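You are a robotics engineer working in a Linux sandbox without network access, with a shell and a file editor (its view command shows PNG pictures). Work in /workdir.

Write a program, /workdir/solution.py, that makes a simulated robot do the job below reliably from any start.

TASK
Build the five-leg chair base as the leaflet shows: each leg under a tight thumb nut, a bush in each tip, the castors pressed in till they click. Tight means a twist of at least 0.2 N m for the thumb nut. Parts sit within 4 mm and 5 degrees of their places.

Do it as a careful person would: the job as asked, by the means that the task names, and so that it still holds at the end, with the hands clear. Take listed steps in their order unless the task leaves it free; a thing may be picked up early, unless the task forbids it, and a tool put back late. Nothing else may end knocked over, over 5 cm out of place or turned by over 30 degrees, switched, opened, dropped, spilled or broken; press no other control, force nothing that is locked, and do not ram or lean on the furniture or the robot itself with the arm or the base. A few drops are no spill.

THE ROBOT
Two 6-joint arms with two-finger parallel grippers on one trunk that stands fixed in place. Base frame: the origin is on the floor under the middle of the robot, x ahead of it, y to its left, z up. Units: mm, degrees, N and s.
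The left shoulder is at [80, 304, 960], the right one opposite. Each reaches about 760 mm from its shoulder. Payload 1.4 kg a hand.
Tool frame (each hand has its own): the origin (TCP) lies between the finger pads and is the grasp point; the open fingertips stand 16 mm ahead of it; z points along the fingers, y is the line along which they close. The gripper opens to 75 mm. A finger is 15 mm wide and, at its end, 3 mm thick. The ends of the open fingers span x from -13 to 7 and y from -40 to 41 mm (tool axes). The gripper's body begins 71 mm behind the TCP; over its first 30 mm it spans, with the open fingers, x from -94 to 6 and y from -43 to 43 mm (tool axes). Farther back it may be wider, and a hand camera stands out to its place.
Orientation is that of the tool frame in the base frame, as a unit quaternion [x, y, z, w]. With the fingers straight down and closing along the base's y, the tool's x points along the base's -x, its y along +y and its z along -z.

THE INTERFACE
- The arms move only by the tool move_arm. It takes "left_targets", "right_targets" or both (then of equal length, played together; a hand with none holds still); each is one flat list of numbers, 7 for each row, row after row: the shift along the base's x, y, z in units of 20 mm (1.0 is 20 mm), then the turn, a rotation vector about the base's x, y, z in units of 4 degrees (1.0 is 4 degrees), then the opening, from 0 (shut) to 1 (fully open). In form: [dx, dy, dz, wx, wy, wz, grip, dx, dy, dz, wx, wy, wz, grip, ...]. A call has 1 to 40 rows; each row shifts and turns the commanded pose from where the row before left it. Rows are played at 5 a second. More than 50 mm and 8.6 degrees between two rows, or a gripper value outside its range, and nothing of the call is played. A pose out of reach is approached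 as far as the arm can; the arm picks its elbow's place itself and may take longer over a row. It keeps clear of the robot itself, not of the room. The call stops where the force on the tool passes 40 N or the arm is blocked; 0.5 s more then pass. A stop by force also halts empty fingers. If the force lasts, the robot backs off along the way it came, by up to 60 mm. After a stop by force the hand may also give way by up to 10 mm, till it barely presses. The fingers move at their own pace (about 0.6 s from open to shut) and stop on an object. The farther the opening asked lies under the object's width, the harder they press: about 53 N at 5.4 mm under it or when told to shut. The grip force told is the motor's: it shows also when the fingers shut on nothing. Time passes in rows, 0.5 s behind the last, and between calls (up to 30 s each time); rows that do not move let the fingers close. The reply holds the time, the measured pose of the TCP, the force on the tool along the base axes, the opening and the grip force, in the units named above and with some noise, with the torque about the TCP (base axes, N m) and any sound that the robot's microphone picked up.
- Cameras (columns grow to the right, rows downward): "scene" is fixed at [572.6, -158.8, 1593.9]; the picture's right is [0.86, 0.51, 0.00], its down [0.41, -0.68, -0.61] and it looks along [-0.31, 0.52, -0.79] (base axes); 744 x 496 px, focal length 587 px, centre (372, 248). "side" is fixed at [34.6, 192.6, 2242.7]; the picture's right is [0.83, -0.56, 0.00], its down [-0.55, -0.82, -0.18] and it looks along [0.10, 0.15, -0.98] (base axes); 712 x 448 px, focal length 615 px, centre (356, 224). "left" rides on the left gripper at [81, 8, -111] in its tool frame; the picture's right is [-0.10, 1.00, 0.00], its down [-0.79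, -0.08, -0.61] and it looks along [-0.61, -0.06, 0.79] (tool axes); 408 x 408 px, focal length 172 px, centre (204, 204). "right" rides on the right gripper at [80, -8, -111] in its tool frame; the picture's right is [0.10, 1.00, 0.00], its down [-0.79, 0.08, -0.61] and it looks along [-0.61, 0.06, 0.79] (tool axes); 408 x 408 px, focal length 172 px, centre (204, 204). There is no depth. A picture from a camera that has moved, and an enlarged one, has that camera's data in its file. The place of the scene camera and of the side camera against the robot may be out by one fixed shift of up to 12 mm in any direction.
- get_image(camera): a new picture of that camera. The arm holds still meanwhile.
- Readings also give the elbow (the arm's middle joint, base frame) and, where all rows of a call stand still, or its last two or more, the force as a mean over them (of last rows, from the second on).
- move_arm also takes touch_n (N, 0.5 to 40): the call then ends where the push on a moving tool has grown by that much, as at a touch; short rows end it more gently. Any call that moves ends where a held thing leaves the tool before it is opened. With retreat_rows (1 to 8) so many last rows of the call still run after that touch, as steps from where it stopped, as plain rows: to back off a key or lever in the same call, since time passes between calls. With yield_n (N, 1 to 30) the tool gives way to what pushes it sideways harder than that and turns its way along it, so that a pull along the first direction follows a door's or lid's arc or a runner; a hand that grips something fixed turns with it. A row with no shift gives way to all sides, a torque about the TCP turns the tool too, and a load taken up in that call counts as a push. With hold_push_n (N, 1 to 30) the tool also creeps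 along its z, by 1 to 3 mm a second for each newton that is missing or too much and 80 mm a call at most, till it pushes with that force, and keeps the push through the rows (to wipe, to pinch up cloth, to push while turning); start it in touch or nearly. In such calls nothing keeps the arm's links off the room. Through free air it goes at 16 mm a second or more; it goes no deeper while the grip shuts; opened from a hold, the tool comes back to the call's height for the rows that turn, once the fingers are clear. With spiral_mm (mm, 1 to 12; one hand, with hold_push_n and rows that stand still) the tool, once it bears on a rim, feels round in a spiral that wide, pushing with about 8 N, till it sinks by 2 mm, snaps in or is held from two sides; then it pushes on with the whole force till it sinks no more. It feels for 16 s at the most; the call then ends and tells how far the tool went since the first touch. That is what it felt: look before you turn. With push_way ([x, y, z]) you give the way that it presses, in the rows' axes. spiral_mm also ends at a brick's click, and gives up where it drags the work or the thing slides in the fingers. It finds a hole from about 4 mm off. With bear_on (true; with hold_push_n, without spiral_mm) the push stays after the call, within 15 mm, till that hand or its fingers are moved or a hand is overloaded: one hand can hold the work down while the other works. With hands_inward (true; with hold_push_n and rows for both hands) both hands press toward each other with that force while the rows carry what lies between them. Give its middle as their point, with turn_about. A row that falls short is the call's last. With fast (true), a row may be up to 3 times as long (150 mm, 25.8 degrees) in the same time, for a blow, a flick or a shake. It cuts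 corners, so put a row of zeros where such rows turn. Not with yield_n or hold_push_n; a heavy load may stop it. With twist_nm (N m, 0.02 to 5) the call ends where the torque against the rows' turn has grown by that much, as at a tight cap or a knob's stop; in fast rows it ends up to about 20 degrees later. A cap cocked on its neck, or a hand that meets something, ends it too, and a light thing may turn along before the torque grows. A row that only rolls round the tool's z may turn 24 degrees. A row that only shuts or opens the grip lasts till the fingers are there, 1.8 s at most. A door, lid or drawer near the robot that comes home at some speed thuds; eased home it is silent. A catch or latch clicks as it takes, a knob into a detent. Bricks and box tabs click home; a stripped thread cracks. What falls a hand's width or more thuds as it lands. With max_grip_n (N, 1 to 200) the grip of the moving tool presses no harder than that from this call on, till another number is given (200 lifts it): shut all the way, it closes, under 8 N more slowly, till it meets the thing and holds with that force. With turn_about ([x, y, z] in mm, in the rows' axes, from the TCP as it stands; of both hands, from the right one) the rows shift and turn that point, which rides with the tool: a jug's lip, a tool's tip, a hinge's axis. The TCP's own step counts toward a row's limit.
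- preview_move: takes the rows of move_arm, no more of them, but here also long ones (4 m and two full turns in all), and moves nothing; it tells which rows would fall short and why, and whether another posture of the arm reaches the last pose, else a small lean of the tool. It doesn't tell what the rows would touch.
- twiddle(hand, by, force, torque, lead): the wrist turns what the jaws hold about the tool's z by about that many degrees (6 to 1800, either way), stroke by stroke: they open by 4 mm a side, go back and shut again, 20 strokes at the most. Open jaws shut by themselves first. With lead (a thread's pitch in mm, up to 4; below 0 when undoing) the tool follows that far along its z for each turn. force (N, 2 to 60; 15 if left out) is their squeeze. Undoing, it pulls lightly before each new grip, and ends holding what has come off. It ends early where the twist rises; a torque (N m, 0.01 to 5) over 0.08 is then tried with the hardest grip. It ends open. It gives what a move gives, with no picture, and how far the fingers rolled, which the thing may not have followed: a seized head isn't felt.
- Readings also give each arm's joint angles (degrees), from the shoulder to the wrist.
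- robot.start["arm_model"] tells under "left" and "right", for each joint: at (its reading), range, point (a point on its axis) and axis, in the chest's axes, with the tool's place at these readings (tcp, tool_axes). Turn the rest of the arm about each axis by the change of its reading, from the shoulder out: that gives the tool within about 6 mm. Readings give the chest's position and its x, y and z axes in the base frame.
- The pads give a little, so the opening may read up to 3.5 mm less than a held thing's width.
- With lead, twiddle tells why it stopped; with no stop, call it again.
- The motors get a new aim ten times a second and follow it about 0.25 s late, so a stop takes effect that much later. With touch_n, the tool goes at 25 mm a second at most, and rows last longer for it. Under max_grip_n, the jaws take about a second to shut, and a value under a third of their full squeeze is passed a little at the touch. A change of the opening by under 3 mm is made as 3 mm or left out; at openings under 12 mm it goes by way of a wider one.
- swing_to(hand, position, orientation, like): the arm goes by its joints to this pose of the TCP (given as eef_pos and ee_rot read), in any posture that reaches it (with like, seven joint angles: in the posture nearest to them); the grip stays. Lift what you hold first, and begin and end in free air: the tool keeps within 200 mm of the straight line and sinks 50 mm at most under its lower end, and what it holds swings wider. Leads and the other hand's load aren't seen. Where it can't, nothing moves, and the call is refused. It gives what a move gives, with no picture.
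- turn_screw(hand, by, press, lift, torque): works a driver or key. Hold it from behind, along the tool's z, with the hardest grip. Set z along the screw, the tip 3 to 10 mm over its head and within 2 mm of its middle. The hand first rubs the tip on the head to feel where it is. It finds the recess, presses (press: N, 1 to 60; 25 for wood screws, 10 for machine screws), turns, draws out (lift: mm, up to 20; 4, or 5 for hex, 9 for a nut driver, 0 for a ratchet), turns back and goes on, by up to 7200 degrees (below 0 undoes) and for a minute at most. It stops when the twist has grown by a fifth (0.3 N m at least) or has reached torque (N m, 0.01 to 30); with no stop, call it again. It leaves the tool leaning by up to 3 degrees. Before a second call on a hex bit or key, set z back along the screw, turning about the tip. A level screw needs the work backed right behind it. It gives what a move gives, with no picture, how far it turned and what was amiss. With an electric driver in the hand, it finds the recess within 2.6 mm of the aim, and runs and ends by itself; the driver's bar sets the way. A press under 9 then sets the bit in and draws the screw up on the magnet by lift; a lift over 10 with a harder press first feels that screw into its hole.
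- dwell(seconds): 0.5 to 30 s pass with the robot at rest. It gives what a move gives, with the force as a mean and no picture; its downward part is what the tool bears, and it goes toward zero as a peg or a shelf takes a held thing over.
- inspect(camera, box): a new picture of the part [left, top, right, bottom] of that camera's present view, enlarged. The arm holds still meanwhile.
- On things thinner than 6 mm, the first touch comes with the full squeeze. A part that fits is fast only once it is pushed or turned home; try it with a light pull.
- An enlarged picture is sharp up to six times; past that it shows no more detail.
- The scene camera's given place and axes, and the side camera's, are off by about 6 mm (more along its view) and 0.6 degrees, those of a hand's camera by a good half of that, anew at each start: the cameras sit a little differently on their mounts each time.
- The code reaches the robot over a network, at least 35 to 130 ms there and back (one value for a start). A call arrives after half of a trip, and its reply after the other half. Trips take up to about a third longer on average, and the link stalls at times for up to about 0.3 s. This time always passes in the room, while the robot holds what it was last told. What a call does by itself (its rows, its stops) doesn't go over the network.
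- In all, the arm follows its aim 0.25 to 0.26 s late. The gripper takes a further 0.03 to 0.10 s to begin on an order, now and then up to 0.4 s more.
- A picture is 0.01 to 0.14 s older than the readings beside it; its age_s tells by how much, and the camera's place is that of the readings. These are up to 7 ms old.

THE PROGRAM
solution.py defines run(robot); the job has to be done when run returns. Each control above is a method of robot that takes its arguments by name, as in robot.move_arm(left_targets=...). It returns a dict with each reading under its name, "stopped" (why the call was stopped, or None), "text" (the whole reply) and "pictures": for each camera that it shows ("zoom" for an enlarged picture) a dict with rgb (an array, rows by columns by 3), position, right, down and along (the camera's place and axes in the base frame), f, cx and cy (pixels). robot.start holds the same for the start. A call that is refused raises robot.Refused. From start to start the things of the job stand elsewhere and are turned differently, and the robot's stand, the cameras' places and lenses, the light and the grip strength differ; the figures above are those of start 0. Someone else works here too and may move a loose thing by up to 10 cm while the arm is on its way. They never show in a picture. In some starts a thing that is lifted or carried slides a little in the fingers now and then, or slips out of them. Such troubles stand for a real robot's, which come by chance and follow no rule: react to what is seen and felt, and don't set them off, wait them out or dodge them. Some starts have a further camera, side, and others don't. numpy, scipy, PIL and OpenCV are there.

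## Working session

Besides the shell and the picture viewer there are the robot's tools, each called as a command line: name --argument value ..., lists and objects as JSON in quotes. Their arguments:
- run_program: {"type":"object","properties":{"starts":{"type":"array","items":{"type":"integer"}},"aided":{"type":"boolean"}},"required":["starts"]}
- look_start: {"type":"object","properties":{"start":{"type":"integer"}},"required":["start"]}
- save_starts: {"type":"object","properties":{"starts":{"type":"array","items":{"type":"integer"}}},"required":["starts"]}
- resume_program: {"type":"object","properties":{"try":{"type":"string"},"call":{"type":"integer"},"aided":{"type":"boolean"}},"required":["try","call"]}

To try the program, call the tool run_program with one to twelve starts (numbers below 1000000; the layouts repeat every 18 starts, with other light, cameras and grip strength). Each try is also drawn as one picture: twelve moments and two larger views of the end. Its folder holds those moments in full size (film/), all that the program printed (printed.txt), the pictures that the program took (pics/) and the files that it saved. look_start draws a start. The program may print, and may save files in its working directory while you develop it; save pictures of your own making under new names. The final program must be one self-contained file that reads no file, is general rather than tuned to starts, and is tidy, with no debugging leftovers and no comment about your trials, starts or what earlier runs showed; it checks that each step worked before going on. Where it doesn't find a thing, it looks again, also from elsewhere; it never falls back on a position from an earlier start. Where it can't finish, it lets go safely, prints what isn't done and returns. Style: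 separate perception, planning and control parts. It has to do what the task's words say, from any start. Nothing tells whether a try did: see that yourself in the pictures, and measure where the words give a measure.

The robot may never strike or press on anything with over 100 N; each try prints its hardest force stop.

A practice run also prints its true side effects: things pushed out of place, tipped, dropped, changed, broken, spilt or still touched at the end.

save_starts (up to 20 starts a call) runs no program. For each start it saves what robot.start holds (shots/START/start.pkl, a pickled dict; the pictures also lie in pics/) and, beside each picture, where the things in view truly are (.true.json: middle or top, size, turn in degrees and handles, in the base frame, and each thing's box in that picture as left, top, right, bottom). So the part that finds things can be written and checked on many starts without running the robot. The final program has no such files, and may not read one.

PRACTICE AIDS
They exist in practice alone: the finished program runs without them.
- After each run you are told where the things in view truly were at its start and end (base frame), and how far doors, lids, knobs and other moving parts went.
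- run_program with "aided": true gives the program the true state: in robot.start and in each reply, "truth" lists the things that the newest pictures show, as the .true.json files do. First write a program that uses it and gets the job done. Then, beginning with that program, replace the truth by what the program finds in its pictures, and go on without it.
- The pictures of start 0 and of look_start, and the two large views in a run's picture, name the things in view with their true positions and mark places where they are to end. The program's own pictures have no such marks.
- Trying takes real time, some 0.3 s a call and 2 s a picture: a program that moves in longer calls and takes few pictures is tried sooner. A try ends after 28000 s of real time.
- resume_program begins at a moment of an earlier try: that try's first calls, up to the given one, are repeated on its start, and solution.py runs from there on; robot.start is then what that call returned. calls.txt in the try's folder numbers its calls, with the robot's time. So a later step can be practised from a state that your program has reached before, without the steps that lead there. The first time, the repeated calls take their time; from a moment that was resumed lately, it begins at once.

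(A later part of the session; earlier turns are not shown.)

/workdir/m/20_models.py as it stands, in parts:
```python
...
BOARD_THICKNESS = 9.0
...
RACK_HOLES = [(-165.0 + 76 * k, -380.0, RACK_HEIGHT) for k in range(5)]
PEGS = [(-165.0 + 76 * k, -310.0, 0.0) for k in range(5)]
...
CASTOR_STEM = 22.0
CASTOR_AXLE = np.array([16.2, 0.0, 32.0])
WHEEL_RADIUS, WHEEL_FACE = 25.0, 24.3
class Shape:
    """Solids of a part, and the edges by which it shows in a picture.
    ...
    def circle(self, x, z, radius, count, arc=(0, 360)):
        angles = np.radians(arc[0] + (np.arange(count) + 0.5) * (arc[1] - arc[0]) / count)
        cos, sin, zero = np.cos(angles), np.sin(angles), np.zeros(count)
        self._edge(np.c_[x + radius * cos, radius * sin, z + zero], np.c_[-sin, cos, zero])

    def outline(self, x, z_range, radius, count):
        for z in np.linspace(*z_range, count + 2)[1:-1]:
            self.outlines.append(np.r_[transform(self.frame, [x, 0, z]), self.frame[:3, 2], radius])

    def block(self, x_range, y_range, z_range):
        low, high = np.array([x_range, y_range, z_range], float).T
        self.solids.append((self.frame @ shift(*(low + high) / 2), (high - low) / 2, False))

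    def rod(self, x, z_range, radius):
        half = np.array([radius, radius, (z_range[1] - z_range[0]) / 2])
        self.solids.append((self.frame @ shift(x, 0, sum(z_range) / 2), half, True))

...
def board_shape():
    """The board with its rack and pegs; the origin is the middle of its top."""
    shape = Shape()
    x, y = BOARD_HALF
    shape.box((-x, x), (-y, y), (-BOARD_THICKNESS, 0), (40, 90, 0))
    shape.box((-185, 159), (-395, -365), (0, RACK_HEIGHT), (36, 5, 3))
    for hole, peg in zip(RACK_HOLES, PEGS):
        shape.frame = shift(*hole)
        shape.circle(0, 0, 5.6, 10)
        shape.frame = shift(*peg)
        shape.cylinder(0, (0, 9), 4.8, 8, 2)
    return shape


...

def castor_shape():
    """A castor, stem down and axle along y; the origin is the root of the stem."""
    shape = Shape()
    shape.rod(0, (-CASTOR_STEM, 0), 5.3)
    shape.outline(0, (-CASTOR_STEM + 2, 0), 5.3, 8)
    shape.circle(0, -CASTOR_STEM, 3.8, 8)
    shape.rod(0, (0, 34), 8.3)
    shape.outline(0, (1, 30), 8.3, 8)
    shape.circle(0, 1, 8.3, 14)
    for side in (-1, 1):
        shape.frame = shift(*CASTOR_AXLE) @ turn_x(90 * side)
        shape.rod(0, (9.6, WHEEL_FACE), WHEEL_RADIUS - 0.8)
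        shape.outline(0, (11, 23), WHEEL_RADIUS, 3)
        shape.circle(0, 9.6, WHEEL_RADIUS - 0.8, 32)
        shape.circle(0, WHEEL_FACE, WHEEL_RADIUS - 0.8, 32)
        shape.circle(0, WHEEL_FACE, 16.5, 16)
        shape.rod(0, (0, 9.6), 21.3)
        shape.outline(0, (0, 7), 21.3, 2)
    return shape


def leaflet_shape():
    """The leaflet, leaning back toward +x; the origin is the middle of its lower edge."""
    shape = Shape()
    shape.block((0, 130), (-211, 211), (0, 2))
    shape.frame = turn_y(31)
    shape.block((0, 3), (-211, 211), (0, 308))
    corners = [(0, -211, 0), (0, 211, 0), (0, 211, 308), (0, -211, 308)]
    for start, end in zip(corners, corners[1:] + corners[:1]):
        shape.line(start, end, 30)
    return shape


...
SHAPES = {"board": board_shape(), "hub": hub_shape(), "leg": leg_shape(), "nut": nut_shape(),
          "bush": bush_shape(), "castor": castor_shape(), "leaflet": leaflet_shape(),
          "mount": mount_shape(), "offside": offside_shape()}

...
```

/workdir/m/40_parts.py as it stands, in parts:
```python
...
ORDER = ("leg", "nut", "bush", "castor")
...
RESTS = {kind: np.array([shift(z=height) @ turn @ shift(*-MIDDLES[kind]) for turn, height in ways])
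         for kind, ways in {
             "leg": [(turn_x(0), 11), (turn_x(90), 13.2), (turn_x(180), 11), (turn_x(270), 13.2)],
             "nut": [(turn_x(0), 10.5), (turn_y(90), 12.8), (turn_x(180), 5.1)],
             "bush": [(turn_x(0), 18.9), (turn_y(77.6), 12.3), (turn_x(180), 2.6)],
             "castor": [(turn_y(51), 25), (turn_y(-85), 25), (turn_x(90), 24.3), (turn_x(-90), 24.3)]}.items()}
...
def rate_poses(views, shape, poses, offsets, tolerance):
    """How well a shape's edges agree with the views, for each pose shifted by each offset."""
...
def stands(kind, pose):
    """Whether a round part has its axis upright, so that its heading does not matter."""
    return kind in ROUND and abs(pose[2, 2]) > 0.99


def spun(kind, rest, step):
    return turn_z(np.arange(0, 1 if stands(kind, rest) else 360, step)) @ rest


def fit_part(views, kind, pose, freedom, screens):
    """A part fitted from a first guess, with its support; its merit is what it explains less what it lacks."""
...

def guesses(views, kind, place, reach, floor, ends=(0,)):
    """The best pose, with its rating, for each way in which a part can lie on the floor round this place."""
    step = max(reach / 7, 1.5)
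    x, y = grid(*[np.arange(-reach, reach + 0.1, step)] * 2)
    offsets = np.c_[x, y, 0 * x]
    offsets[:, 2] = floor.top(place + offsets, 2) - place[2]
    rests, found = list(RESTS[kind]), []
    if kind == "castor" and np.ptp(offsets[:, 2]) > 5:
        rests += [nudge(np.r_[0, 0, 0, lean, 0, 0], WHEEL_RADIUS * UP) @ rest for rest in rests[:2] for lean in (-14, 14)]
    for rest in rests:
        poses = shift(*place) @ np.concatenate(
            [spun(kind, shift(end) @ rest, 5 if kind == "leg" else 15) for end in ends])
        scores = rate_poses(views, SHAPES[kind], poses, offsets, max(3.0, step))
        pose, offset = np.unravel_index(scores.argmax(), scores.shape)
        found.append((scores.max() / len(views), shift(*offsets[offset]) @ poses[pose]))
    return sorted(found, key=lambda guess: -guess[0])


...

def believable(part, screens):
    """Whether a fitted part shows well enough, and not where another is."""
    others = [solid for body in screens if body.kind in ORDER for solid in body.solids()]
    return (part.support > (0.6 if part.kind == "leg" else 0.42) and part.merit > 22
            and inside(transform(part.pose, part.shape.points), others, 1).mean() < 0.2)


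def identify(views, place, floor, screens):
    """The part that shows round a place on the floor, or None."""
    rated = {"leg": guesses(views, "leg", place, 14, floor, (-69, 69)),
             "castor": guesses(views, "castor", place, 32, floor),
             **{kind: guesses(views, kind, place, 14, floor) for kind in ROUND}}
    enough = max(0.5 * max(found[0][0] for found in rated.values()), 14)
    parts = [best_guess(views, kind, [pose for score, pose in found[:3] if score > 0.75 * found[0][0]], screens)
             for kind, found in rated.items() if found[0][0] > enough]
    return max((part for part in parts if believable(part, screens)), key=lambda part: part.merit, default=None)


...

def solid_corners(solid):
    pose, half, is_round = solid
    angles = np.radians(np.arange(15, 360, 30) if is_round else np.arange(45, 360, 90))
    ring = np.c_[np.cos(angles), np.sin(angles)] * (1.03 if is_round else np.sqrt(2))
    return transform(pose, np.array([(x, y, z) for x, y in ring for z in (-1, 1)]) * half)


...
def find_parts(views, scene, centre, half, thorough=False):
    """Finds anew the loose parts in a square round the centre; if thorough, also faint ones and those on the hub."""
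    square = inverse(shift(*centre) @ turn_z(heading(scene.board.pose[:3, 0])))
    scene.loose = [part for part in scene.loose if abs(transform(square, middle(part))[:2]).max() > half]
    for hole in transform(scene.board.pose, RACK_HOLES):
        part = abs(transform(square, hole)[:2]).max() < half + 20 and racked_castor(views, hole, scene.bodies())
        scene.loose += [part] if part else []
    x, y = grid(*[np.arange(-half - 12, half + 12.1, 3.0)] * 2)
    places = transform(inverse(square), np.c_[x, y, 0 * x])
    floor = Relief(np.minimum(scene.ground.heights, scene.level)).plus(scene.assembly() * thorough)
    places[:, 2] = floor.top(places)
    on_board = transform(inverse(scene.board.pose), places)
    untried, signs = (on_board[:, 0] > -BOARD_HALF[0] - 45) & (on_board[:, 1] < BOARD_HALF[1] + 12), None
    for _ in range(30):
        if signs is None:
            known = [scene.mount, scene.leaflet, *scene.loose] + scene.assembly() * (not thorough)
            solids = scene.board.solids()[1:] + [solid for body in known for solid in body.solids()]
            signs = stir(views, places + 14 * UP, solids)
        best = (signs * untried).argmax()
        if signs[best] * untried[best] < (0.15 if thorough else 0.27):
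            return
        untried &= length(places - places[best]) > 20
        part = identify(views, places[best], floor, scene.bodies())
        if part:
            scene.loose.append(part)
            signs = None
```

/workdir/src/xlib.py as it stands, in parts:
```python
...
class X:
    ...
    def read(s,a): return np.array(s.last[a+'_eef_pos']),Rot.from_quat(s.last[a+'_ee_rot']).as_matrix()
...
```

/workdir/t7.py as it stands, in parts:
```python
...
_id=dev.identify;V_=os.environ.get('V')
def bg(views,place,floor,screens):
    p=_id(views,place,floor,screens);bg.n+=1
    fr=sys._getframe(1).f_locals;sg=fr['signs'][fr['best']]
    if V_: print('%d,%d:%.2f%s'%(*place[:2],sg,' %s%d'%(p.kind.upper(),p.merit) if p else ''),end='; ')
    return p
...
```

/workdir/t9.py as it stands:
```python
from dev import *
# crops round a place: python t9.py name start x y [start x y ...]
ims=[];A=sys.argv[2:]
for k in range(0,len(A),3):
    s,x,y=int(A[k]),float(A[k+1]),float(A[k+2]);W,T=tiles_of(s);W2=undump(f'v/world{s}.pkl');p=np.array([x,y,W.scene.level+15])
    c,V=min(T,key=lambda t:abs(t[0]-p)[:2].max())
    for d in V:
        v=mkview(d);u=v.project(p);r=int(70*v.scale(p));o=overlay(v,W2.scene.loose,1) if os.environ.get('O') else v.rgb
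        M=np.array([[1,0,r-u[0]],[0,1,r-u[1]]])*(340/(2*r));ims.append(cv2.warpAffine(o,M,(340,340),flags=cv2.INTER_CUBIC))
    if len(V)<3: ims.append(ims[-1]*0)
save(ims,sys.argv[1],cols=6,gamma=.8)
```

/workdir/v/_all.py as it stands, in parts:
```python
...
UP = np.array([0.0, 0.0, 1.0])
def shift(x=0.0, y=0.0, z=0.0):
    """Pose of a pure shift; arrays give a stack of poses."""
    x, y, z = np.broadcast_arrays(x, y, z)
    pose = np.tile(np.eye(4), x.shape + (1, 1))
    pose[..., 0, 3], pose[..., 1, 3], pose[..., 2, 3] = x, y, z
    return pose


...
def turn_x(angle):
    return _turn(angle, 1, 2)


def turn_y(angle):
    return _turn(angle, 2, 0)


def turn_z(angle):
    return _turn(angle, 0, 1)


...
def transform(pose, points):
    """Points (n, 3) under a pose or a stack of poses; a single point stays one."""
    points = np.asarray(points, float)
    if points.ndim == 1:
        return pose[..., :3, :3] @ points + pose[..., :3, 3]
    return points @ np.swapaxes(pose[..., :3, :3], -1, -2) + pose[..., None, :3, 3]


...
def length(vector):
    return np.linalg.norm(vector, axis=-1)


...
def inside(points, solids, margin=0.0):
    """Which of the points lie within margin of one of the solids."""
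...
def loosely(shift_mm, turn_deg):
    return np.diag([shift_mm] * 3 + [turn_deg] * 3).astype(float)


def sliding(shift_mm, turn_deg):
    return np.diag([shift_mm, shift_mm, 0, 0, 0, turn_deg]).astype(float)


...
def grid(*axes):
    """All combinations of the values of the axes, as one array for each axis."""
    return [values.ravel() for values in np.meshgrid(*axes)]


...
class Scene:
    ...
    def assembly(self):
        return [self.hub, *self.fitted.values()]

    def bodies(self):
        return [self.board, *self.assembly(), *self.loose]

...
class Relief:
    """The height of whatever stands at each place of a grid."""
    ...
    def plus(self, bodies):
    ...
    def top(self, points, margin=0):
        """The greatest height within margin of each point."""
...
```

View /workdir/v/a.png

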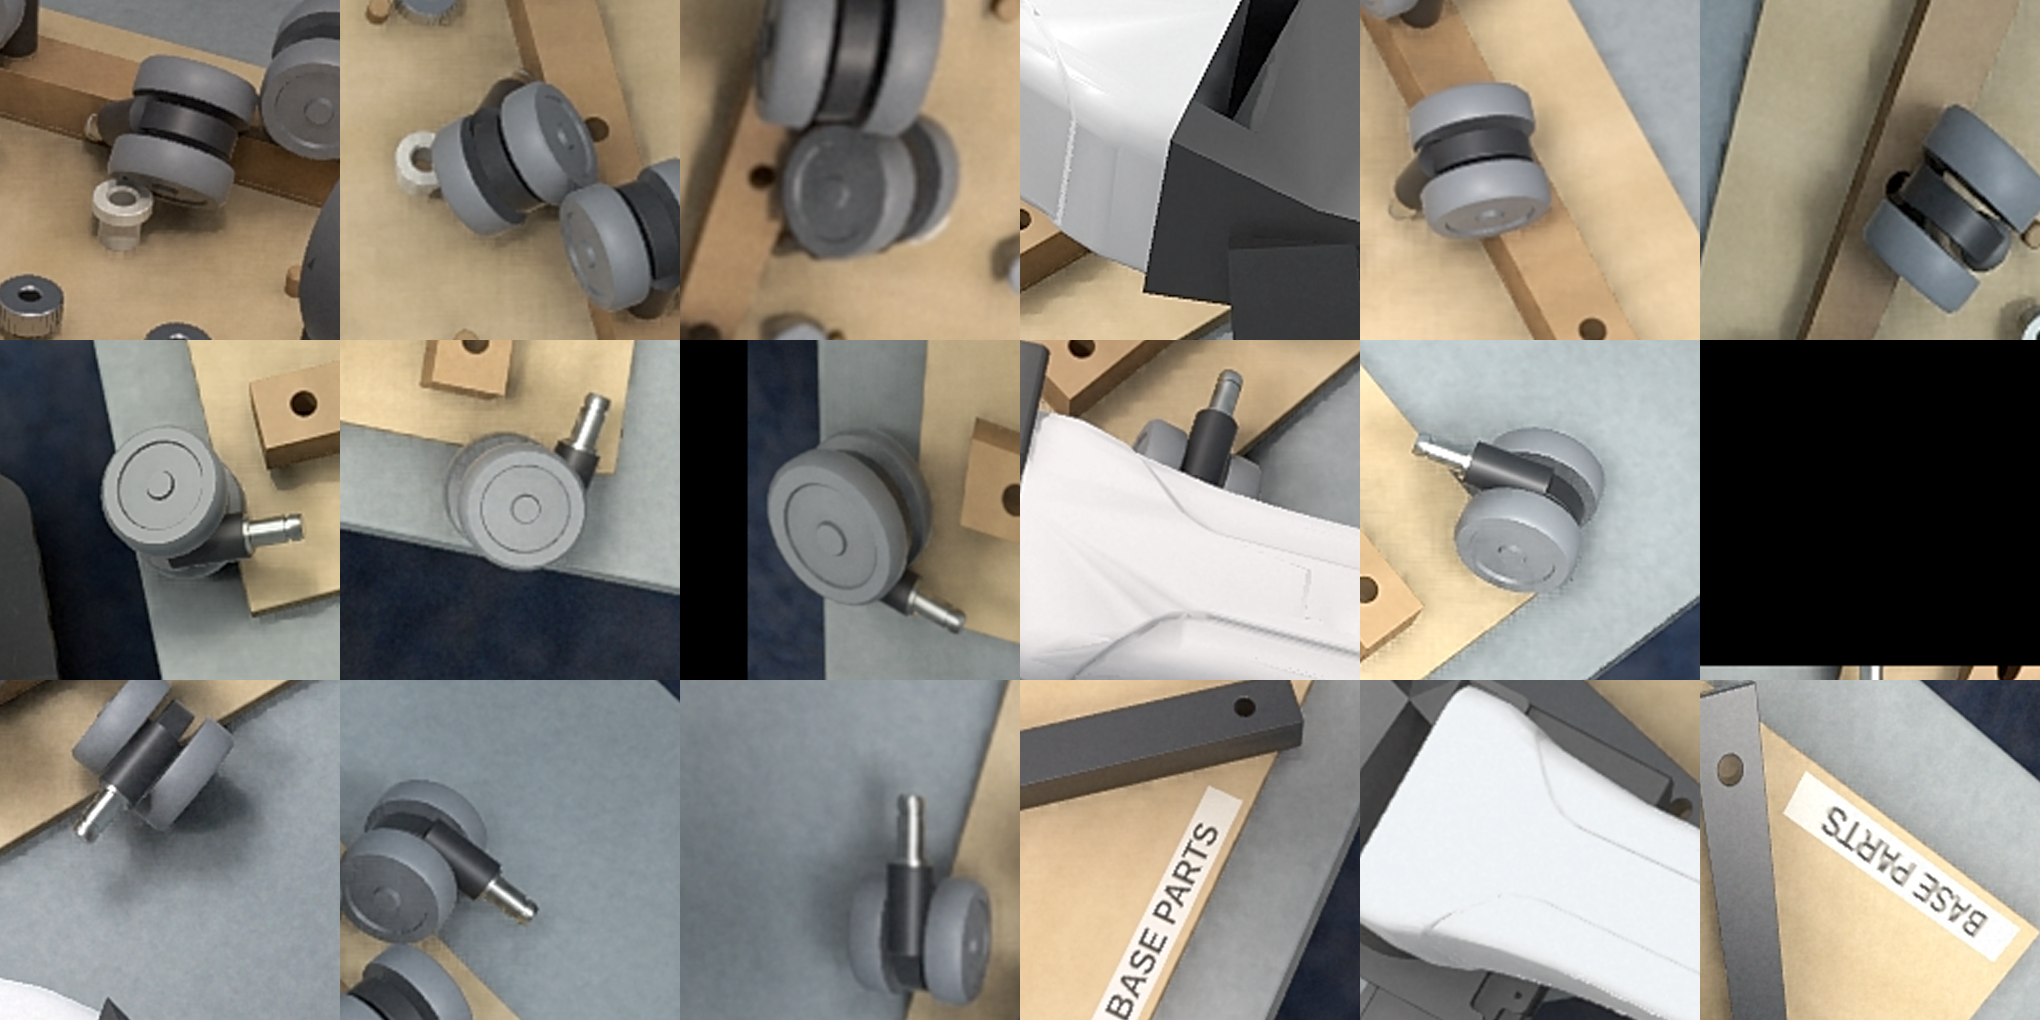

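```bash
cd /workdir && python - <<'E'
import re
p='m/20_models.py';s=open(p).read()
a=s.index('def castor_shape():');b=s.index('def leaflet_shape():')
s=s[:a]+'''def wheels_shape(centre=(0, 0, 0)):
    """The twin wheels of a castor round their centre, the axle along y."""
    shape = Shape()
    for side in (-1, 1):
        shape.frame = shift(*centre) @ turn_x(90 * side)
        shape.rod(0, (9.6, WHEEL_FACE), WHEEL_RADIUS - 0.8)
        shape.outline(0, (11, 23), WHEEL_RADIUS, 3)
        shape.circle(0, 9.6, WHEEL_RADIUS - 0.8, 32)
        shape.circle(0, WHEEL_FACE, WHEEL_RADIUS - 0.8, 32)
        shape.circle(0, WHEEL_FACE, 16.5, 16)
        shape.rod(0, (0, 9.6), 21.3)
        shape.outline(0, (0, 7), 21.3, 2)
    shape.frame = np.eye(4)
    return shape


def castor_shape():
    """A castor, stem down and axle along y; the origin is the root of the stem."""
    shape = wheels_shape(CASTOR_AXLE)
    shape.rod(0, (-CASTOR_STEM, 0), 5.3)
    shape.outline(0, (-CASTOR_STEM + 2, 0), 5.3, 8)
    shape.circle(0, -CASTOR_STEM, 3.8, 8)
    shape.rod(0, (0, 34), 8.3)
    shape.outline(0, (1, 30), 8.3, 8)
    shape.circle(0, 1, 8.3, 14)
    return shape


'''+s[b:]
s=s.replace('''"castor": castor_shape(), "leaflet": leaflet_shape(),
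          "mount"''','''"castor": castor_shape(), "wheels": wheels_shape(),
          "leaflet": leaflet_shape(), "mount"''')
s=s.replace('''    """The board with its rack and pegs; the origin''','''    """The board with its rack, label and pegs; the origin''')
s=s.replace('''    for hole, peg in zip(RACK_HOLES, PEGS):''','''    shape.block((-202, -186), (320, 440), (-1, 0.1))
    for hole, peg in zip(RACK_HOLES, PEGS):''')
open(p,'w').write(s)

p='m/40_parts.py';s=open(p).read()
a=s.index('def guesses(');b=s.index('def believable(')
s=s[:a]+'''def ways_to_lie(kind):
    """Stacks of poses in which a thing may lie round a spot on the floor; a leg has one end there."""
    if kind == "wheels":
        return [shift(z=25 + 10 * np.sin(np.radians(2 * lean))) @ turn_z(np.arange(0, span, step)) @ turn_x(lean)
                for lean, span, step in ((0, 180, 15), (15, 360, 15), (35, 360, 20), (72, 360, 45), (90, 1, 1))]
    ends, step = ((-69, 69), 5) if kind == "leg" else ((0,), 15)
    return [np.concatenate([spun(kind, shift(end) @ rest, step) for end in ends]) for rest in RESTS[kind]]


def guesses(views, kind, place, reach, floor):
    """The best pose, with its rating, for each way in which a thing can lie on the floor round this place."""
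    step = max(reach / 7, 1.5)
    x, y = grid(*[np.arange(-reach, reach + 0.1, step)] * 2)
    spots = place + np.c_[x, y, 0 * x]
    margins = (2, 22) if kind == "wheels" else (2,)
    offsets = np.unique(np.concatenate([np.c_[x, y, floor.top(spots, m) - place[2]] for m in margins]), axis=0)
    found = []
    for poses in ways_to_lie(kind):
        scores = rate_poses(views, SHAPES[kind], shift(*place) @ poses, offsets, max(3.0, step))
        pose, offset = np.unravel_index(scores.argmax(), scores.shape)
        found.append((scores.max() / len(views), shift(*place + offsets[offset]) @ poses[pose]))
    return sorted(found, key=lambda guess: -guess[0])


def most_telling(parts):
    return max(parts, key=lambda part: part.merit, default=None)


def castor_on(views, wheels, screens):
    """The castor that has its wheels at this pose, by a search for its stem all round the axle."""
    spin, flip = grid(np.arange(0, 360, 6.0), np.array([0, 180]))
    poses = wheels @ turn_y(spin) @ turn_z(flip) @ shift(*-CASTOR_AXLE)
    solids = [solid for body in screens for solid in body.solids()]
    buried = inside(transform(poses, [[0, 0, -CASTOR_STEM + 3], [0, 0, -5]]), solids, -3.5).any(1)
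    scores = rate_poses(views, SHAPES["castor"], poses, np.zeros((1, 3)), 3.0)[:, 0] - 5 * buried * len(views)
    return most_telling(fit_part(views, "castor", poses[k], loosely(2, 4), screens) for k in np.argsort(-scores)[:3])


def best_guess(views, kind, poses, screens):
    """Fits guesses as lying just so, and the best of them also as leaning, and returns the best part."""
    if kind == "wheels":
        wheels = most_telling(fit_part(views, kind, pose, loosely(5, 10), screens) for pose in poses)
        wheels = fit_part(views, kind, wheels.pose, loosely(4, 8), screens)
        return castor_on(views, wheels.pose, screens) if wheels.support > 0.4 else wheels
    part = most_telling(fit_part(views, kind, pose, sliding(4, 0 if stands(kind, pose) else 8), screens)
                        for pose in poses)
    if 0.25 < part.support < 0.88:
        leaning = fit_part(views, kind, part.pose, loosely(4, 8), screens)
        if leaning.support > part.support + 0.07 and leaning.merit > 1.1 * part.merit:
            return leaning
    return part


'''+s[b:]
a=s.index('def identify(');b=s.index('def solid_corners(')
s=s[:a]+'''def identify(views, place, floor, screens, kinds=ORDER):
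    """The part that shows round a place on the floor, or None."""
    things = [{"castor": "wheels"}.get(kind, kind) for kind in kinds]
    rated = {thing: guesses(views, thing, place, 32 if thing == "wheels" else 14, floor) for thing in things}
    enough = max(0.5 * max(found[0][0] for found in rated.values()), 14)
    parts = [best_guess(views, thing, [pose for score, pose in found[:3] if score > 0.75 * found[0][0]], screens)
             for thing, found in rated.items() if found[0][0] > enough]
    return most_telling(part for part in parts if believable(part, screens))


def racked_castor(views, hole, screens):
    """The castor that stands in the rack's hole at this place, or None."""
    poses = shift(*hole - UP) @ turn_z(np.arange(0, 360, 6.0)) @ turn_y(2)
    scores = rate_poses(views, SHAPES["castor"], poses, np.zeros((1, 3)), 3.0)
    part = fit_part(views, "castor", poses[scores.argmax()], np.diag([0.3, 0.3, 0.1, 1, 1, 6]), screens)
    return part if believable(part, screens) and part.support > 0.55 and length(part.position - hole) < 4 else None


def pegged_bush(views, peg, screens):
    """The bush that stands on the peg at this place, or None."""
    part = fit_part(views, "bush", shift(*peg), sliding(2, 0), screens)
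    return part if part.support > 0.6 and part.merit > 15 and length(part.position - peg) < 3 else None


'''+s[b:]
s=s.replace('''    for hole in transform(scene.board.pose, RACK_HOLES):
        part = abs(transform(square, hole)[:2]).max() < half + 20 and racked_castor(views, hole, scene.bodies())
        scene.loose += [part] if part else []
''','''    for homes, finder in ((RACK_HOLES, racked_castor), (PEGS, pegged_bush)):
        for home in transform(scene.board.pose, homes):
            part = abs(transform(square, home)[:2]).max() < half + 20 and finder(views, home, scene.bodies())
            scene.loose += [part] if part else []
''')
s=s.replace("floor = Relief(np.minimum(scene.ground.heights, scene.level)).plus(scene.assembly() * thorough)","floor = Relief(scene.level - BOARD_THICKNESS).plus([scene.board] + scene.assembly() * thorough)")
s=s.replace('''    return (part.support > (0.6 if part.kind == "leg" else 0.42) and part.merit > 22
''','''    return (part.kind in ORDER and part.support > (0.6 if part.kind == "leg" else 0.42) and part.merit > 22
''')
s=s.replace('''    return part if part.support > 0.6 and part.merit > 15 and length(part.position - peg) < 3 else None''','''    return part if believable(part, screens) and part.support > 0.6 and length(part.position - peg) < 3 else None''')
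open(p,'w').write(s)
E
export OMP_NUM_THREADS=1; sed -i 's/def bg(views,place,floor,screens):/def bg(views,place,floor,screens,*a):/; s/p=_id(views,place,floor,screens)/p=_id(views,place,floor,screens,*a)/' t7.py
(python t7.py a 0 12 3 6 > v/a.txt 2>&1 & python t7.py b 7 8 10 13 > v/b.txt 2>&1; wait; cat v/a.txt v/b.txt)
```

```text
0 23s 35 tries; missing [0, 0, 0, 0] weakest ['bush [485. 308. 760.] t0 50/0.81', 'bush [360. 179. 760.] t0 52/0.90']
12 25s 33 tries; missing [0, 1, 0, 0] weakest ['nut [299. -18. 750.] t0 52/0.95', 'nut [ 426. -112.  750.] t0 63/0.93']
3 19s 44 tries; missing [0, 0, 0, 0] weakest ['bush [ 322. -127.  758.] t0 46/0.86', 'nut [400. -48. 750.] t0 70/0.87']
6 17s 44 tries; missing [0, 0, 0, 0] weakest ['bush [561. -61. 769.] t0 28/0.93', 'bush [333. -61. 769.] t0 39/0.67']
7 21s 24 tries; missing [0, 0, 0, 0] weakest ['castor [ 306. -214.  766.] t89 41/0.78', 'nut [ 640. -107.  757.] t0 52/0.92']
8 21s 30 tries; missing [0, 0, 1, 0] weakest ['bush [ 736. -140.  746.] t78 48/0.78', 'nut [ 565. -123.  753.] t0 50/0.90']
10 19s 29 tries; missing [0, 0, 0, 0] weakest ['bush [420. -88. 755.] t0 49/0.76', 'bush [360. -62. 755.] t0 62/0.69']
13 14s 22 tries; missing [0, 0, 0, 0] weakest ['castor [ 310. -301.  767.] t86 37/0.75', 'bush [722. -87. 751.] t78 47/0.61']
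```

```bash
cd /workdir && export OMP_NUM_THREADS=1; O=1 python t9.py a 8 479 -138 13 400 -180 0 383 66 7 307 -216 10 470 -250 12 720 -150; (NOSIDE=1 python t7.py c 0 1 2 3 6 7 8 > v/a.txt 2>&1 & NOSIDE=1 python t7.py d 10 12 13 14 16 17 > v/b.txt 2>&1; wait; cat v/a.txt v/b.txt)
```

```text
0 13s 29 tries; missing [0, 0, 0, 0] weakest ['bush [485. 308. 760.] t0 37/0.83', 'bush [360. 179. 760.] t0 38/0.85']
1 15s 33 tries; missing [0, 0, 0, 0] weakest ['nut [ 497. -143.  758.] t0 41/0.81', 'bush [ 302. -117.  766.] t0 52/0.82']
2 12s 25 tries; missing [0, 0, 0, 1] weakest ['bush [ 719. -112.  749.] t78 27/0.56', 'nut [529. -49. 756.] t0 42/0.97']
3 18s 44 tries; missing [0, 0, 0, -5] weakest ['castor [ 264. -253.  766.] t26 24/0.52', 'castor [265. 110. 765.] t67 29/0.58', 'castor [ 263. -170.  762.] t29 29/0.59', 'castor [586. 671. 765.] t74 30/0.58', 'castor [ 263. -116.  762.] t17 33/0.61', 'bush [ 322. -127.  758.] t0 63/0.85', 'nut [400. -48. 750.] t0 68/0.84']
6 10s 32 tries; missing [0, 0, 1, 0] weakest ['bush [440. -68. 762.] t78 25/0.62', 'bush [334. -64. 778.] t0 27/0.60']
7 14s 27 tries; missing [0, -1, 0, 1] weakest ['nut [ 527. -159.  759.] t90 26/0.55', 'nut [ 640. -106.  757.] t0 43/0.95', 'bush [446. -81. 765.] t0 60/0.92']
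8 13s 33 tries; missing [0, -1, 1, 0] weakest ['nut [ 669. -241.  758.] t84 29/0.55', 'castor [232.   2. 765.] t148 31/0.71', 'nut [303. -33. 753.] t0 37/0.96']
10 15s 31 tries; missing [0, 0, 0, 0] weakest ['bush [422. -84. 748.] t2 48/0.92', 'bush [540. -66. 755.] t0 67/0.80']
12 14s 29 tries; missing [-1, 1, 0, 0] weakest ['leg [236. -27. 746.] t84 23/0.73', 'nut [299. -18. 750.] t0 40/0.98', 'nut [ 426. -112.  750.] t0 57/0.94']
13 10s 27 tries; missing [0, 0, 0, 1] weakest ['bush [325. -97. 767.] t0 35/0.80', 'nut [587. -86. 758.] t0 36/0.81']
14 14s 26 tries; missing [0, 1, 0, -1] weakest ['castor [200. 465. 773.] t133 31/0.56', 'bush [711.   6. 744.] t172 51/0.65', 'bush [ 299. -107.  767.] t0 58/0.82']
16 12s 34 tries; missing [0, 0, 0, 0] weakest ['castor [ 495. -349.  763.] t132 47/0.64', 'bush [ 537. -175.  768.] t0 47/0.81']
17 12s 27 tries; missing [0, 0, 0, 1] weakest ['bush [353. -60. 760.] t0 37/0.79', 'bush [244. -49. 760.] t0 39/0.84']
```

View /workdir/v/a.png

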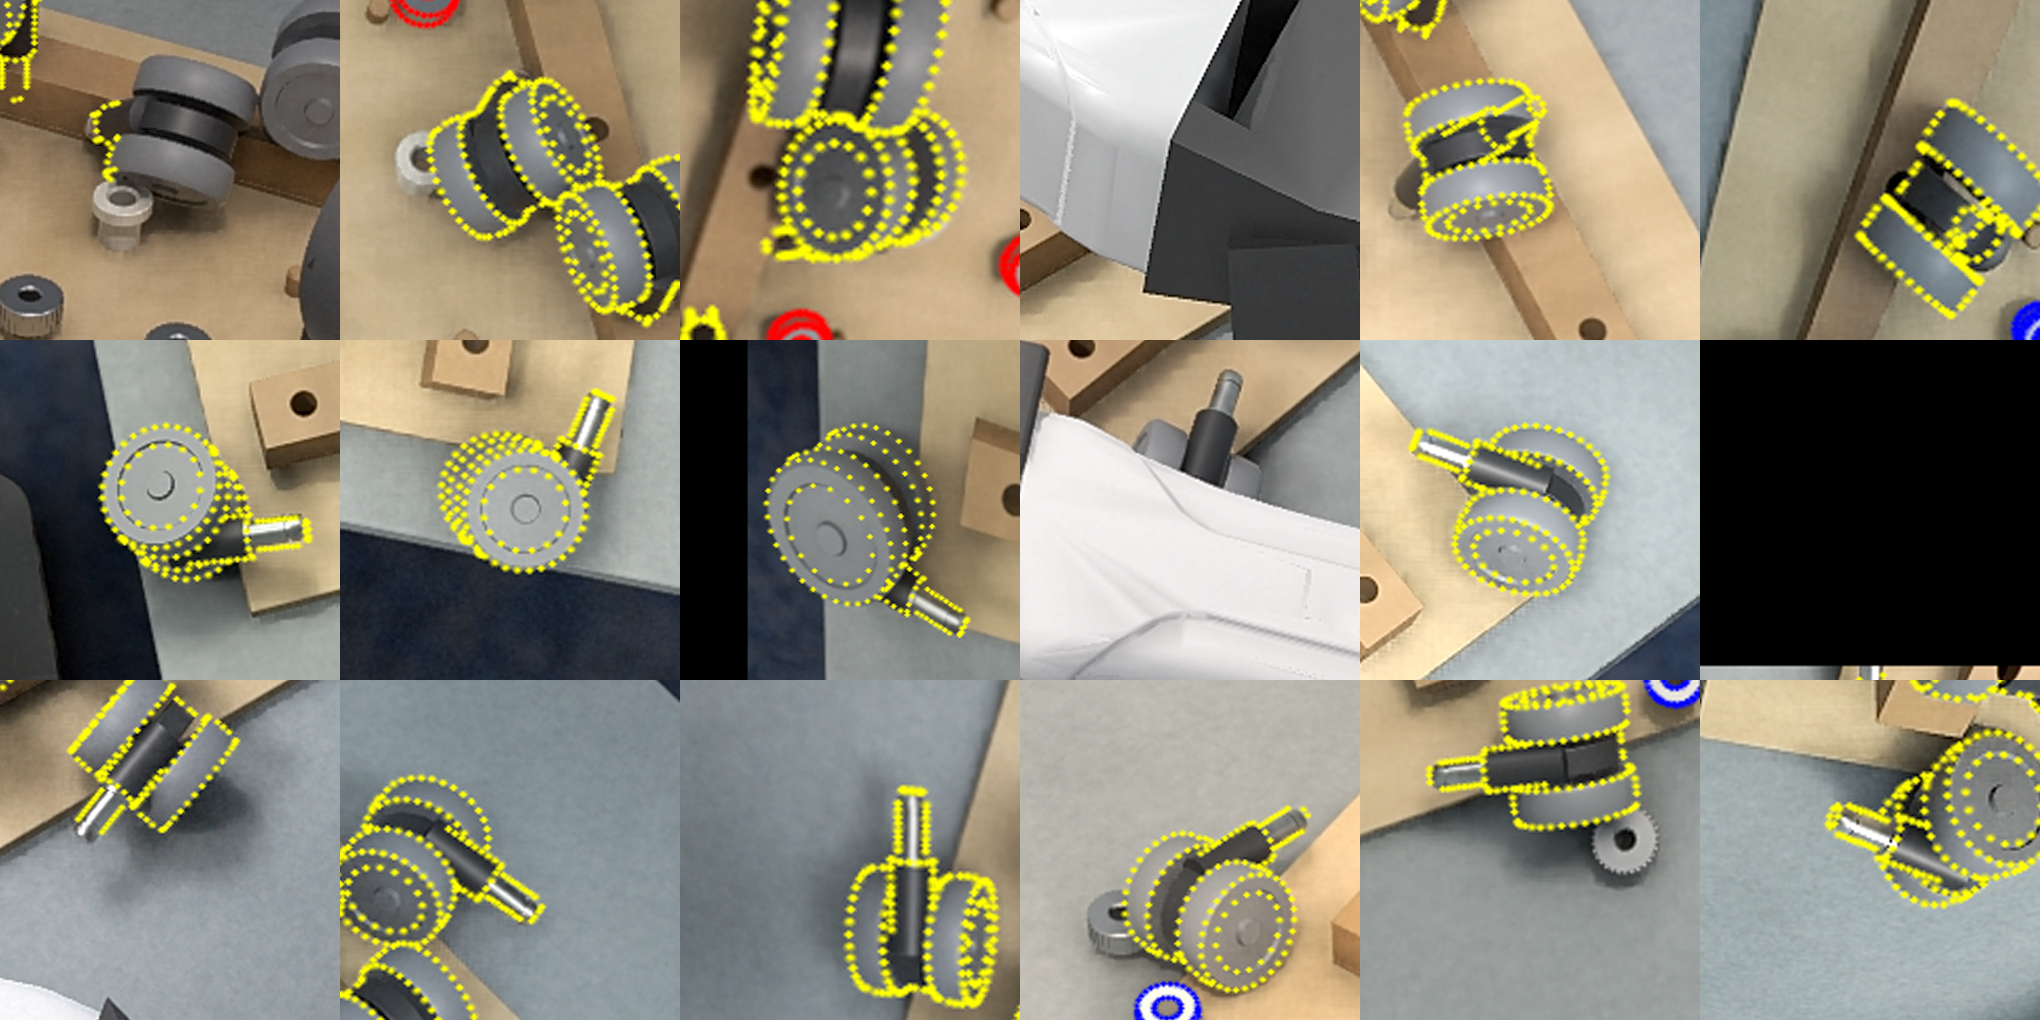

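```bash
cd /workdir && tail -n 60 x/old/e6.py x/old/e7.py x/old/e8.py x/old/e9.py x/old/e10.py | cut -c1-260
```

```text
==> x/old/e6.py <==
def about(p,a,dz=0): return shift(p[0],p[1],dz)@turn_z(a)@shift(-p[0],-p[1],0)
def main(R):
    L,Rt,B=load('/workdir/runs/016_start4/ck_d10.pkl');board,hub,leg=B[:3];nut=B[7]
    seat=lambda:(hub.pose@shift(STUD_RADIUS,0,CHANNEL_FLOOR+LEG_HEIGHT))[:3,3]
    h=heading(seat()-shoulder('left'));z=8.
    def tr():
        R.get_image(camera='scene');t=[t for t in R.last['truth'] if 'nut' in t['name']][0];hb=truth('hub')[0];return t['centre'],t['yaw'],hb['centre'],hb['yaw']
    def stroke(by,dz,step=8,**k):
        T=L.tool;n=int(abs(by)/step)+1;Q=L.joints_for(np.array([about(seat(),by*i/n,dz*i/n)@T for i in range(1,n+1)]))
        r=L.follow(Q,free=False,**k);return r,about(seat(),by,dz)@T
    def back(z):
        L.set_grip(38,2);y0=yawof(L.tool);y1=h+95;n=int(abs(y1-y0)/8)+1
        Ts=np.array([hand_pose(seat()+[0,0,z+19.5],y0+(y1-y0)*i/n) for i in range(1,n+1)]);r=L.follow(L.joints_for(Ts));show(L,'back',r,Ts[-1])
    back(1);r=L.set_grip(0,3,max_grip_n=14);y0=yawof(L.tool);by=(h-95)-y0
    r,G=stroke(by,by/360*1.25,twist_nm=.1);show(L,'stroke',r,G);P(r['stopped'],yawof(L.tool)-y0,tr())
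    L.set_grip(38,2);T=hand_pose(seat()+[0,0,19.5],h+20);n=12;y0=yawof(L.tool);L.follow(L.joints_for(np.array([hand_pose(seat()+[0,0,19.5],y0+(h+20-y0)*i/n) for i in range(1,n+1)])))
    r=L.set_grip(0,3,max_grip_n=200);show(L,'grip',r);T0=L.tool
    checkpoint('e',(state(L),state(Rt),[b.pose for b in B]))
    for lead in(1.5,2.5,3.5,4.5,5.5,6.5,8,9.5,11):
        T=L.tool;q=L.joints_for(about(seat(),-lead)@T);r=L.send([q+L.bias]*4)
        show(L,'lead %.1f'%lead,r);P('    turned %.1f'%(yawof(L.tool)-yawof(T0)),'lag',backward('left',L.command)-L.joints,tr())
    r=L.set_grip(0,4);show(L,'ease',r);P('    turned %.1f'%(yawof(L.tool)-yawof(T0)),tr())
    for lead in(1.5,2.5,3.5,4.5,5.5,6.5,8,9.5):
        T=L.tool;q=L.joints_for(about(seat(),lead)@T);r=L.send([q+L.bias]*4)
        show(L,'undo %.1f'%lead,r);P('    turned %.1f'%(yawof(L.tool)-yawof(T0)),'lag',backward('left',L.command)-L.joints,tr())

==> x/old/e7.py <==
def main(R):
    L,Rt,B=load('/workdir/runs/017_start4/ck_e.pkl');board,hub,leg=B[:3];nut=B[7]
    seat=lambda:(hub.pose@shift(STUD_RADIUS,0,CHANNEL_FLOOR+LEG_HEIGHT))[:3,3]
    for lead in(3,6,8,9,10):
        r=L.send([L.joints_for(about(seat(),-lead)@L.tool)+L.bias]*4);show(L,'lead %.1f'%lead,r)
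    L.set_grip(0,2);L.set_grip(44);lin(L,shift(z=50)@L.tool);anchor(L);nut.pose=shift(*seat())
    T=leg.pose@hand_pose([35,0,22],180);goto(L,shift(z=50)@T);show(L,'over',None,shift(z=50)@T);lin(L,T,6);show(L,'at',None,T);L.set_grip(0);show(L,'shut')
    rel=[inverse(hub.pose)@b.pose for b in(leg,nut)];g=inverse(hub.pose)@L.tool
    def move(M,n):
        H=[blend(np.eye(4),M,i/n) if M[0,0]==1 else about(hub.position,heading(M[:3,0])*i/n) for i in range(1,n+1)]
        r=L.follow(L.joints_for(np.array([h@hub.pose@g for h in H])),free=False);hub.pose=M@hub.pose;show(L,'moved',r,hub.pose@g);P('   lag',backward('left',L.command)-L.joints,tr('hub','leg','nut'),hub.position)
    for k in range(3): move(about(hub.position,20),6)
    for k in range(2): move(shift(-20,-15,0),5)
    L.set_grip(44);hub.pose=L.tool@inverse(g);hub.pose=shift(*hub.position[:2],749)@turn_z(heading(hub.pose[:3,0]));lin(L,shift(z=90)@L.tool)
    v=L.look();f=Fit([v],[hub],{hub:sliding(20,8)},(20,16,12,9,7,5,4,3,2));leg.pose,nut.pose=[hub.pose@r for r in rel]
    observe(L,B,{hub:sliding(5,3)},[],'hub');leg.pose,nut.pose=[hub.pose@r for r in rel];P(hub.position,heading(hub.pose[:3,0]),tr('hub','leg','nut'))
    goto(L,hand_pose([300,450,1000],30))
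    calibrate(Rt,[board,hub],[shift(z=25)@T for T in tour(Rt,np.array([480,0,749]))])
    checkpoint('f',(state(L),state(Rt),[b.pose for b in B]))

==> x/old/e8.py <==
def main(R):
    L,A,B=load('/workdir/runs/018_start4/ck_f.pkl');board,hub,leg=B[:3];nut=B[7]
    hub.pose=shift(509.7,166.7,749)@turn_z(218);leg.pose=hub.pose@shift(STUD_RADIUS-LEG_HOLE,0,CHANNEL_FLOOR);nut.pose=hub.pose@shift(STUD_RADIUS,0,48)
    A.errors=ArmErrors('right',A.errors.stated_mount)
    calibrate(A,[board,hub,leg],[shift(z=25)@T for T in tour(A,np.array([480,0,749]))])
    checkpoint('f2',(state(L),state(A),[b.pose for b in B]))
    bush=Body('bush',shift(325,-110,749));B.append(bush)
    H=BUSH_HEIGHT+16-9
    T=hand_pose(bush.position+[0,0,H],90);goto(A,shift(z=90)@T,grip=40);lin(A,shift(z=25)@T)
    observe(A,B,{bush:sliding(3,0)},[(bush.position,25)],'pick');T=hand_pose(bush.position+[0,0,H],90)
    r=lin(A,T,5);show(A,'at bush',r,T)
    r=A.set_grip(0);show(A,'shut',r,T)
    grasp=inverse(A.tool)@bush.pose
    r=lin(A,shift(z=20)@T,4);show(A,'lift',r);r=lin(A,shift(z=100)@T);show(A,'lift',r)
    rim=lambda:transform(leg.pose,[LEG_SOCKET,0,LEG_HEIGHT])
    goal=lambda:shift(*rim()-[0,0,BUSH_BODY])
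    goto(A,shift(z=50)@goal()@inverse(grasp));bush.pose=A.tool@grasp;show(A,'over')
    observe(A,B,{hub:sliding(4,2),leg:sliding(4,2),bush:loosely(1.5,.3)},[(rim(),30)],'over')
    grasp=insert(A,B,bush,goal,[0,0,0],BUSH_BODY,lambda:{hub:sliding(2,1),leg:sliding(2,1),bush:loosely(1.5,.3)},lambda:[(rim()+[0,0,8],30)],yaw=False,tol=.6,depth=6)
    P(trr('bush',rim()),rim())
    checkpoint('g',(state(A),state(L),[b.pose for b in B]))
    for F in(0,3,6,10,15,20):
        T=shift(z=-1)@goal()@inverse(grasp);q=A.joints_for(blend(A.tool,T,min(1,6/max(length(difference(T,A.tool)[:3]),1))))
        r=A.send([q+A.bias+A.LAG*np.sign(q-A.joints)*(abs(q-A.joints)>.3)+lead(A,[0,0,-F])]*3);show(A,'press %d'%F,r,T)
    A.set_grip(0,2);r=A.set_grip(40);show(A,'open',r);lin(A,shift(z=25)@A.tool);bush.pose=goal()
    observe(A,B,{hub:sliding(2,1),leg:sliding(2,1),bush:np.diag([1,1,4,0,0,0.])},[(rim()+[0,0,5],30)],'done');P(trr('bush',rim()),rim(),bush.position)
    checkpoint('h',(state(L),state(A),[b.pose for b in B]))

==> x/old/e9.py <==
def main(R):
    L,A,B=load('/workdir/runs/020_start4/ck_h.pkl');board,hub,leg=B[:3];nut,bush=B[7:9]
    leg.pose=hub.pose@shift(STUD_RADIUS-LEG_HOLE,0,CHANNEL_FLOOR);bush.pose=leg.pose@shift(LEG_SOCKET,0,LEG_HEIGHT-BUSH_BODY)
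    cas=Body('castor',shift(325,-180,773)@turn_y(3));B.append(cas)
    G=hand_pose([6,0,42],0)
    lin(A,shift(z=70)@A.tool);T=cas.pose@G;goto(A,shift(z=90)@T,grip=70);lin(A,shift(z=45)@T)
    observe(A,B,{cas:loosely(2,3)},[(cas.position+[10,0,25],50)],'pick');T=cas.pose@G;P(cas.pose,trr('braked',cas.position))
    r=lin(A,T,5);show(A,'at castor',r,T)
    r=A.set_grip(0);show(A,'shut',r,T)
    grasp=inverse(A.tool)@cas.pose
    r=lin(A,shift(z=30)@T,4);show(A,'lift',r);r=lin(A,shift(z=85)@T);show(A,'lift',r)
    rim=lambda:transform(bush.pose,[0,0,BUSH_HEIGHT])
    goal=lambda:shift(*rim())@turn_z(-40)
    goto(A,shift(z=45)@goal()@inverse(grasp));cas.pose=A.tool@grasp;show(A,'over')
    observe(A,B,{hub:sliding(2,1),leg:sliding(2,1),bush:sliding(2,0),cas:loosely(1.5,1.5)},[(rim()+[0,0,30],60)],'over');P(cas.pose,trr('braked',cas.position))
    grasp=insert(A,B,cas,goal,[0,0,-CASTOR_STEM],CASTOR_STEM,lambda:{hub:sliding(2,1),leg:sliding(2,1),bush:sliding(2,0),cas:loosely(1.5,1)},lambda:[(rim()+[0,0,8],30),(rim()+[0,0,40],60)],yaw=False,tol=.6,depth=8)
    P(trr('braked',rim()),rim())
    checkpoint('i',(state(L),state(A),[b.pose for b in B]))
    for F in(0,0,3,6,10,15,20,25,30):
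        T=shift(z=-1)@goal()@inverse(grasp);q=A.joints_for(blend(A.tool,T,min(1,6/max(length(difference(T,A.tool)[:3]),1))))
        r=A.send([q+A.bias+A.LAG*np.sign(q-A.joints)*(abs(q-A.joints)>.3)+lead(A,[0,0,-F])]*3);show(A,'press %d'%F,r,T);R.get_image(camera='right');P('    ',trr('braked',rim()))
        if r['stopped']: break
    A.set_grip(0,2);r=A.set_grip(70);show(A,'open',r);lin(A,shift(z=45)@A.tool);cas.pose=goal()
    observe(A,B,{hub:sliding(2,1),leg:sliding(2,1),cas:np.diag([1,1,4,1,1,3.])},[(rim()+[0,0,25],50)],'done');P(trr('braked',rim()),rim(),cas.pose)
    checkpoint('j',(state(L),state(A),[b.pose for b in B]))

==> x/old/e10.py <==
def main(R):
    L,A,B=load('/workdir/runs/022_start4/ck_j.pkl');board,hub,leg=B[:3];nut,bush=B[7:9];cas=B[9]
    S=shoulder('right')
    def far(z,tilt,r=690,h=0): return hand_pose([S[0]+r*np.cos(np.radians(h)),S[1]+r*np.sin(np.radians(h)),z],h,tilt)
    goto(A,far(950,0,350,20));goto(A,far(880,65),grip=40)
    for z in(810,795,785,778,772,766,760):
        r=lin(A,far(z,65),5,free=False);show(A,'z %d'%z,r,far(z,65));P('   cam',transform(A.tool@A.errors.mount(),[0,0,0]))
    lin(A,far(880,65));goto(A,hand_pose([470,-40,1000],-30,0));PP={}
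    c=transform(A.tool,[20,0,-90])
    for k,(p,yaw,tilt) in enumerate([([480,190,990],-110,50),([330,130,1020],-60,50),([560,150,1060],-100,60)]):
        try:
            goto(L,hand_pose(p,yaw,tilt));v=L.look();w=L.look_at(c,130,v.camera);PP[k]=(v,w,A.tool,A.errors.mount())
        except Exception as e: P(k,repr(e))
    pickle.dump(PP,open('views.pkl','wb'))
```

```bash
cd /workdir && cat x/old/e5.py | cut -c1-260; ls runs | head -30 | tr '\n' ' '; cat runs/024_start4/out.txt | cut -c1-220 | tail -30
```

```text
def about(p,a,dz=0): return shift(p[0],p[1],dz)@turn_z(a)@shift(-p[0],-p[1],0)
def main(R):
    L,Rt,B=load('/workdir/runs/015_start4/ck_c.pkl');board,hub,leg=B[:3];nut=B[7]
    seat=lambda:(hub.pose@shift(STUD_RADIUS,0,CHANNEL_FLOOR+LEG_HEIGHT))[:3,3]
    h=heading(seat()-shoulder('left'));z=8.
    def tr():
        R.get_image(camera='scene');t=[t for t in R.last['truth'] if 'nut' in t['name']][0];hb=truth('hub')[0];return t['centre'],t['yaw'],hb['centre'],hb['yaw']
    def stroke(by,dz,step=8,**k):
        T=L.tool;n=int(abs(by)/step)+1;Q=L.joints_for(np.array([about(seat(),by*i/n,dz*i/n)@T for i in range(1,n+1)]))
        r=L.follow(Q,free=False,**k);return r,about(seat(),by,dz)@T
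    def back(z):
        L.set_grip(38,2);y0=yawof(L.tool);y1=h+95;n=int(abs(y1-y0)/8)+1
        Ts=np.array([hand_pose(seat()+[0,0,z+19.5],y0+(y1-y0)*i/n) for i in range(1,n+1)]);r=L.follow(L.joints_for(Ts));show(L,'back',r,Ts[-1])
    for k in range(16):
        if k: back(max(z,0))
        r=L.set_grip(0,3,max_grip_n=14);y0=yawof(L.tool);by=(h-95)-y0
        r,G=stroke(by,by/360*1.25-(2 if k==0 else 0));z+=by/360*1.25
        show(L,'stroke %d z%.1f'%(k,z),r,G);P('    lag',backward('left',L.command)-L.joints,tr())
        if k>=9: checkpoint('d%d'%k,(state(L),state(Rt),[b.pose for b in B]))
        if abs(L.moment[2])>.45: break
002_start3 003_start4 005_start4 006_start11 006_start16 006_start3 007_start16 007_start3 008_start4 009_start4 010_start4 011_start4 012_start4 013_start4 014_start4 015_start4 016_start4 017_start4 018_start4 019_start4 020_start4 021_start4 022_start4 023_start4 024_start4 025_start4 026_start0 026_start1 026_start12 027_start0 z 820 #7 t599 [ 736.57 -441.7   824.14] err [ 1.65  1.76  4.14  0.13 -0.04  0.04] F [-11.5   2.7   3.4] M [ 0.08  0.09 -0.08] w 40.3/0
   cam [ 605.39 -421.87  798.52]
z 800 #8 t601 [ 735.18 -443.42  802.78] err [ 0.26  0.04  2.78  0.1   0.14 -0.1 ] F [-2.6 -0.3  4.1] M [ 0.07  0.12 -0.06] w 40.3/0
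   cam [ 603.96 -423.27  777.58]
z 785 #10 t603 [ 737.58 -441.92  790.43] err [ 2.66  1.54  5.43 -0.06 -0.54  0.07] F [-12.4   2.8   4. ] M [ 0.04  0.06 -0.07] w 40.3/0
   cam [ 606.62 -422.24  763.6 ]
z 775 #11 t605 [ 736.18 -443.66  778.72] err [ 1.26 -0.2   3.72 -0.05 -0.1  -0.04] F [-14.3   3.2   5.1] M [ 0.05  0.17 -0.06] w 40.3/0
   cam [ 605.05 -423.73  752.91]
z 765 #12 t606 [ 737.38 -442.63  770.49] err [ 2.45  0.83  5.49 -0.02 -0.34  0.03] F [-12.2   2.1   4.7] M [ 0.01  0.13 -0.1 ] w 40.3/0
   cam [ 606.33 -422.85  744.14]
z 758 #13 t608 [ 735.46 -444.6   761.74] err [ 0.53 -1.14  3.74 -0.4   0.03  0.05] F [-11.4   3.    4.8] M [0.02 0.15 0.03] w 40.3/0
   cam [ 604.23 -425.04  736.11]
```

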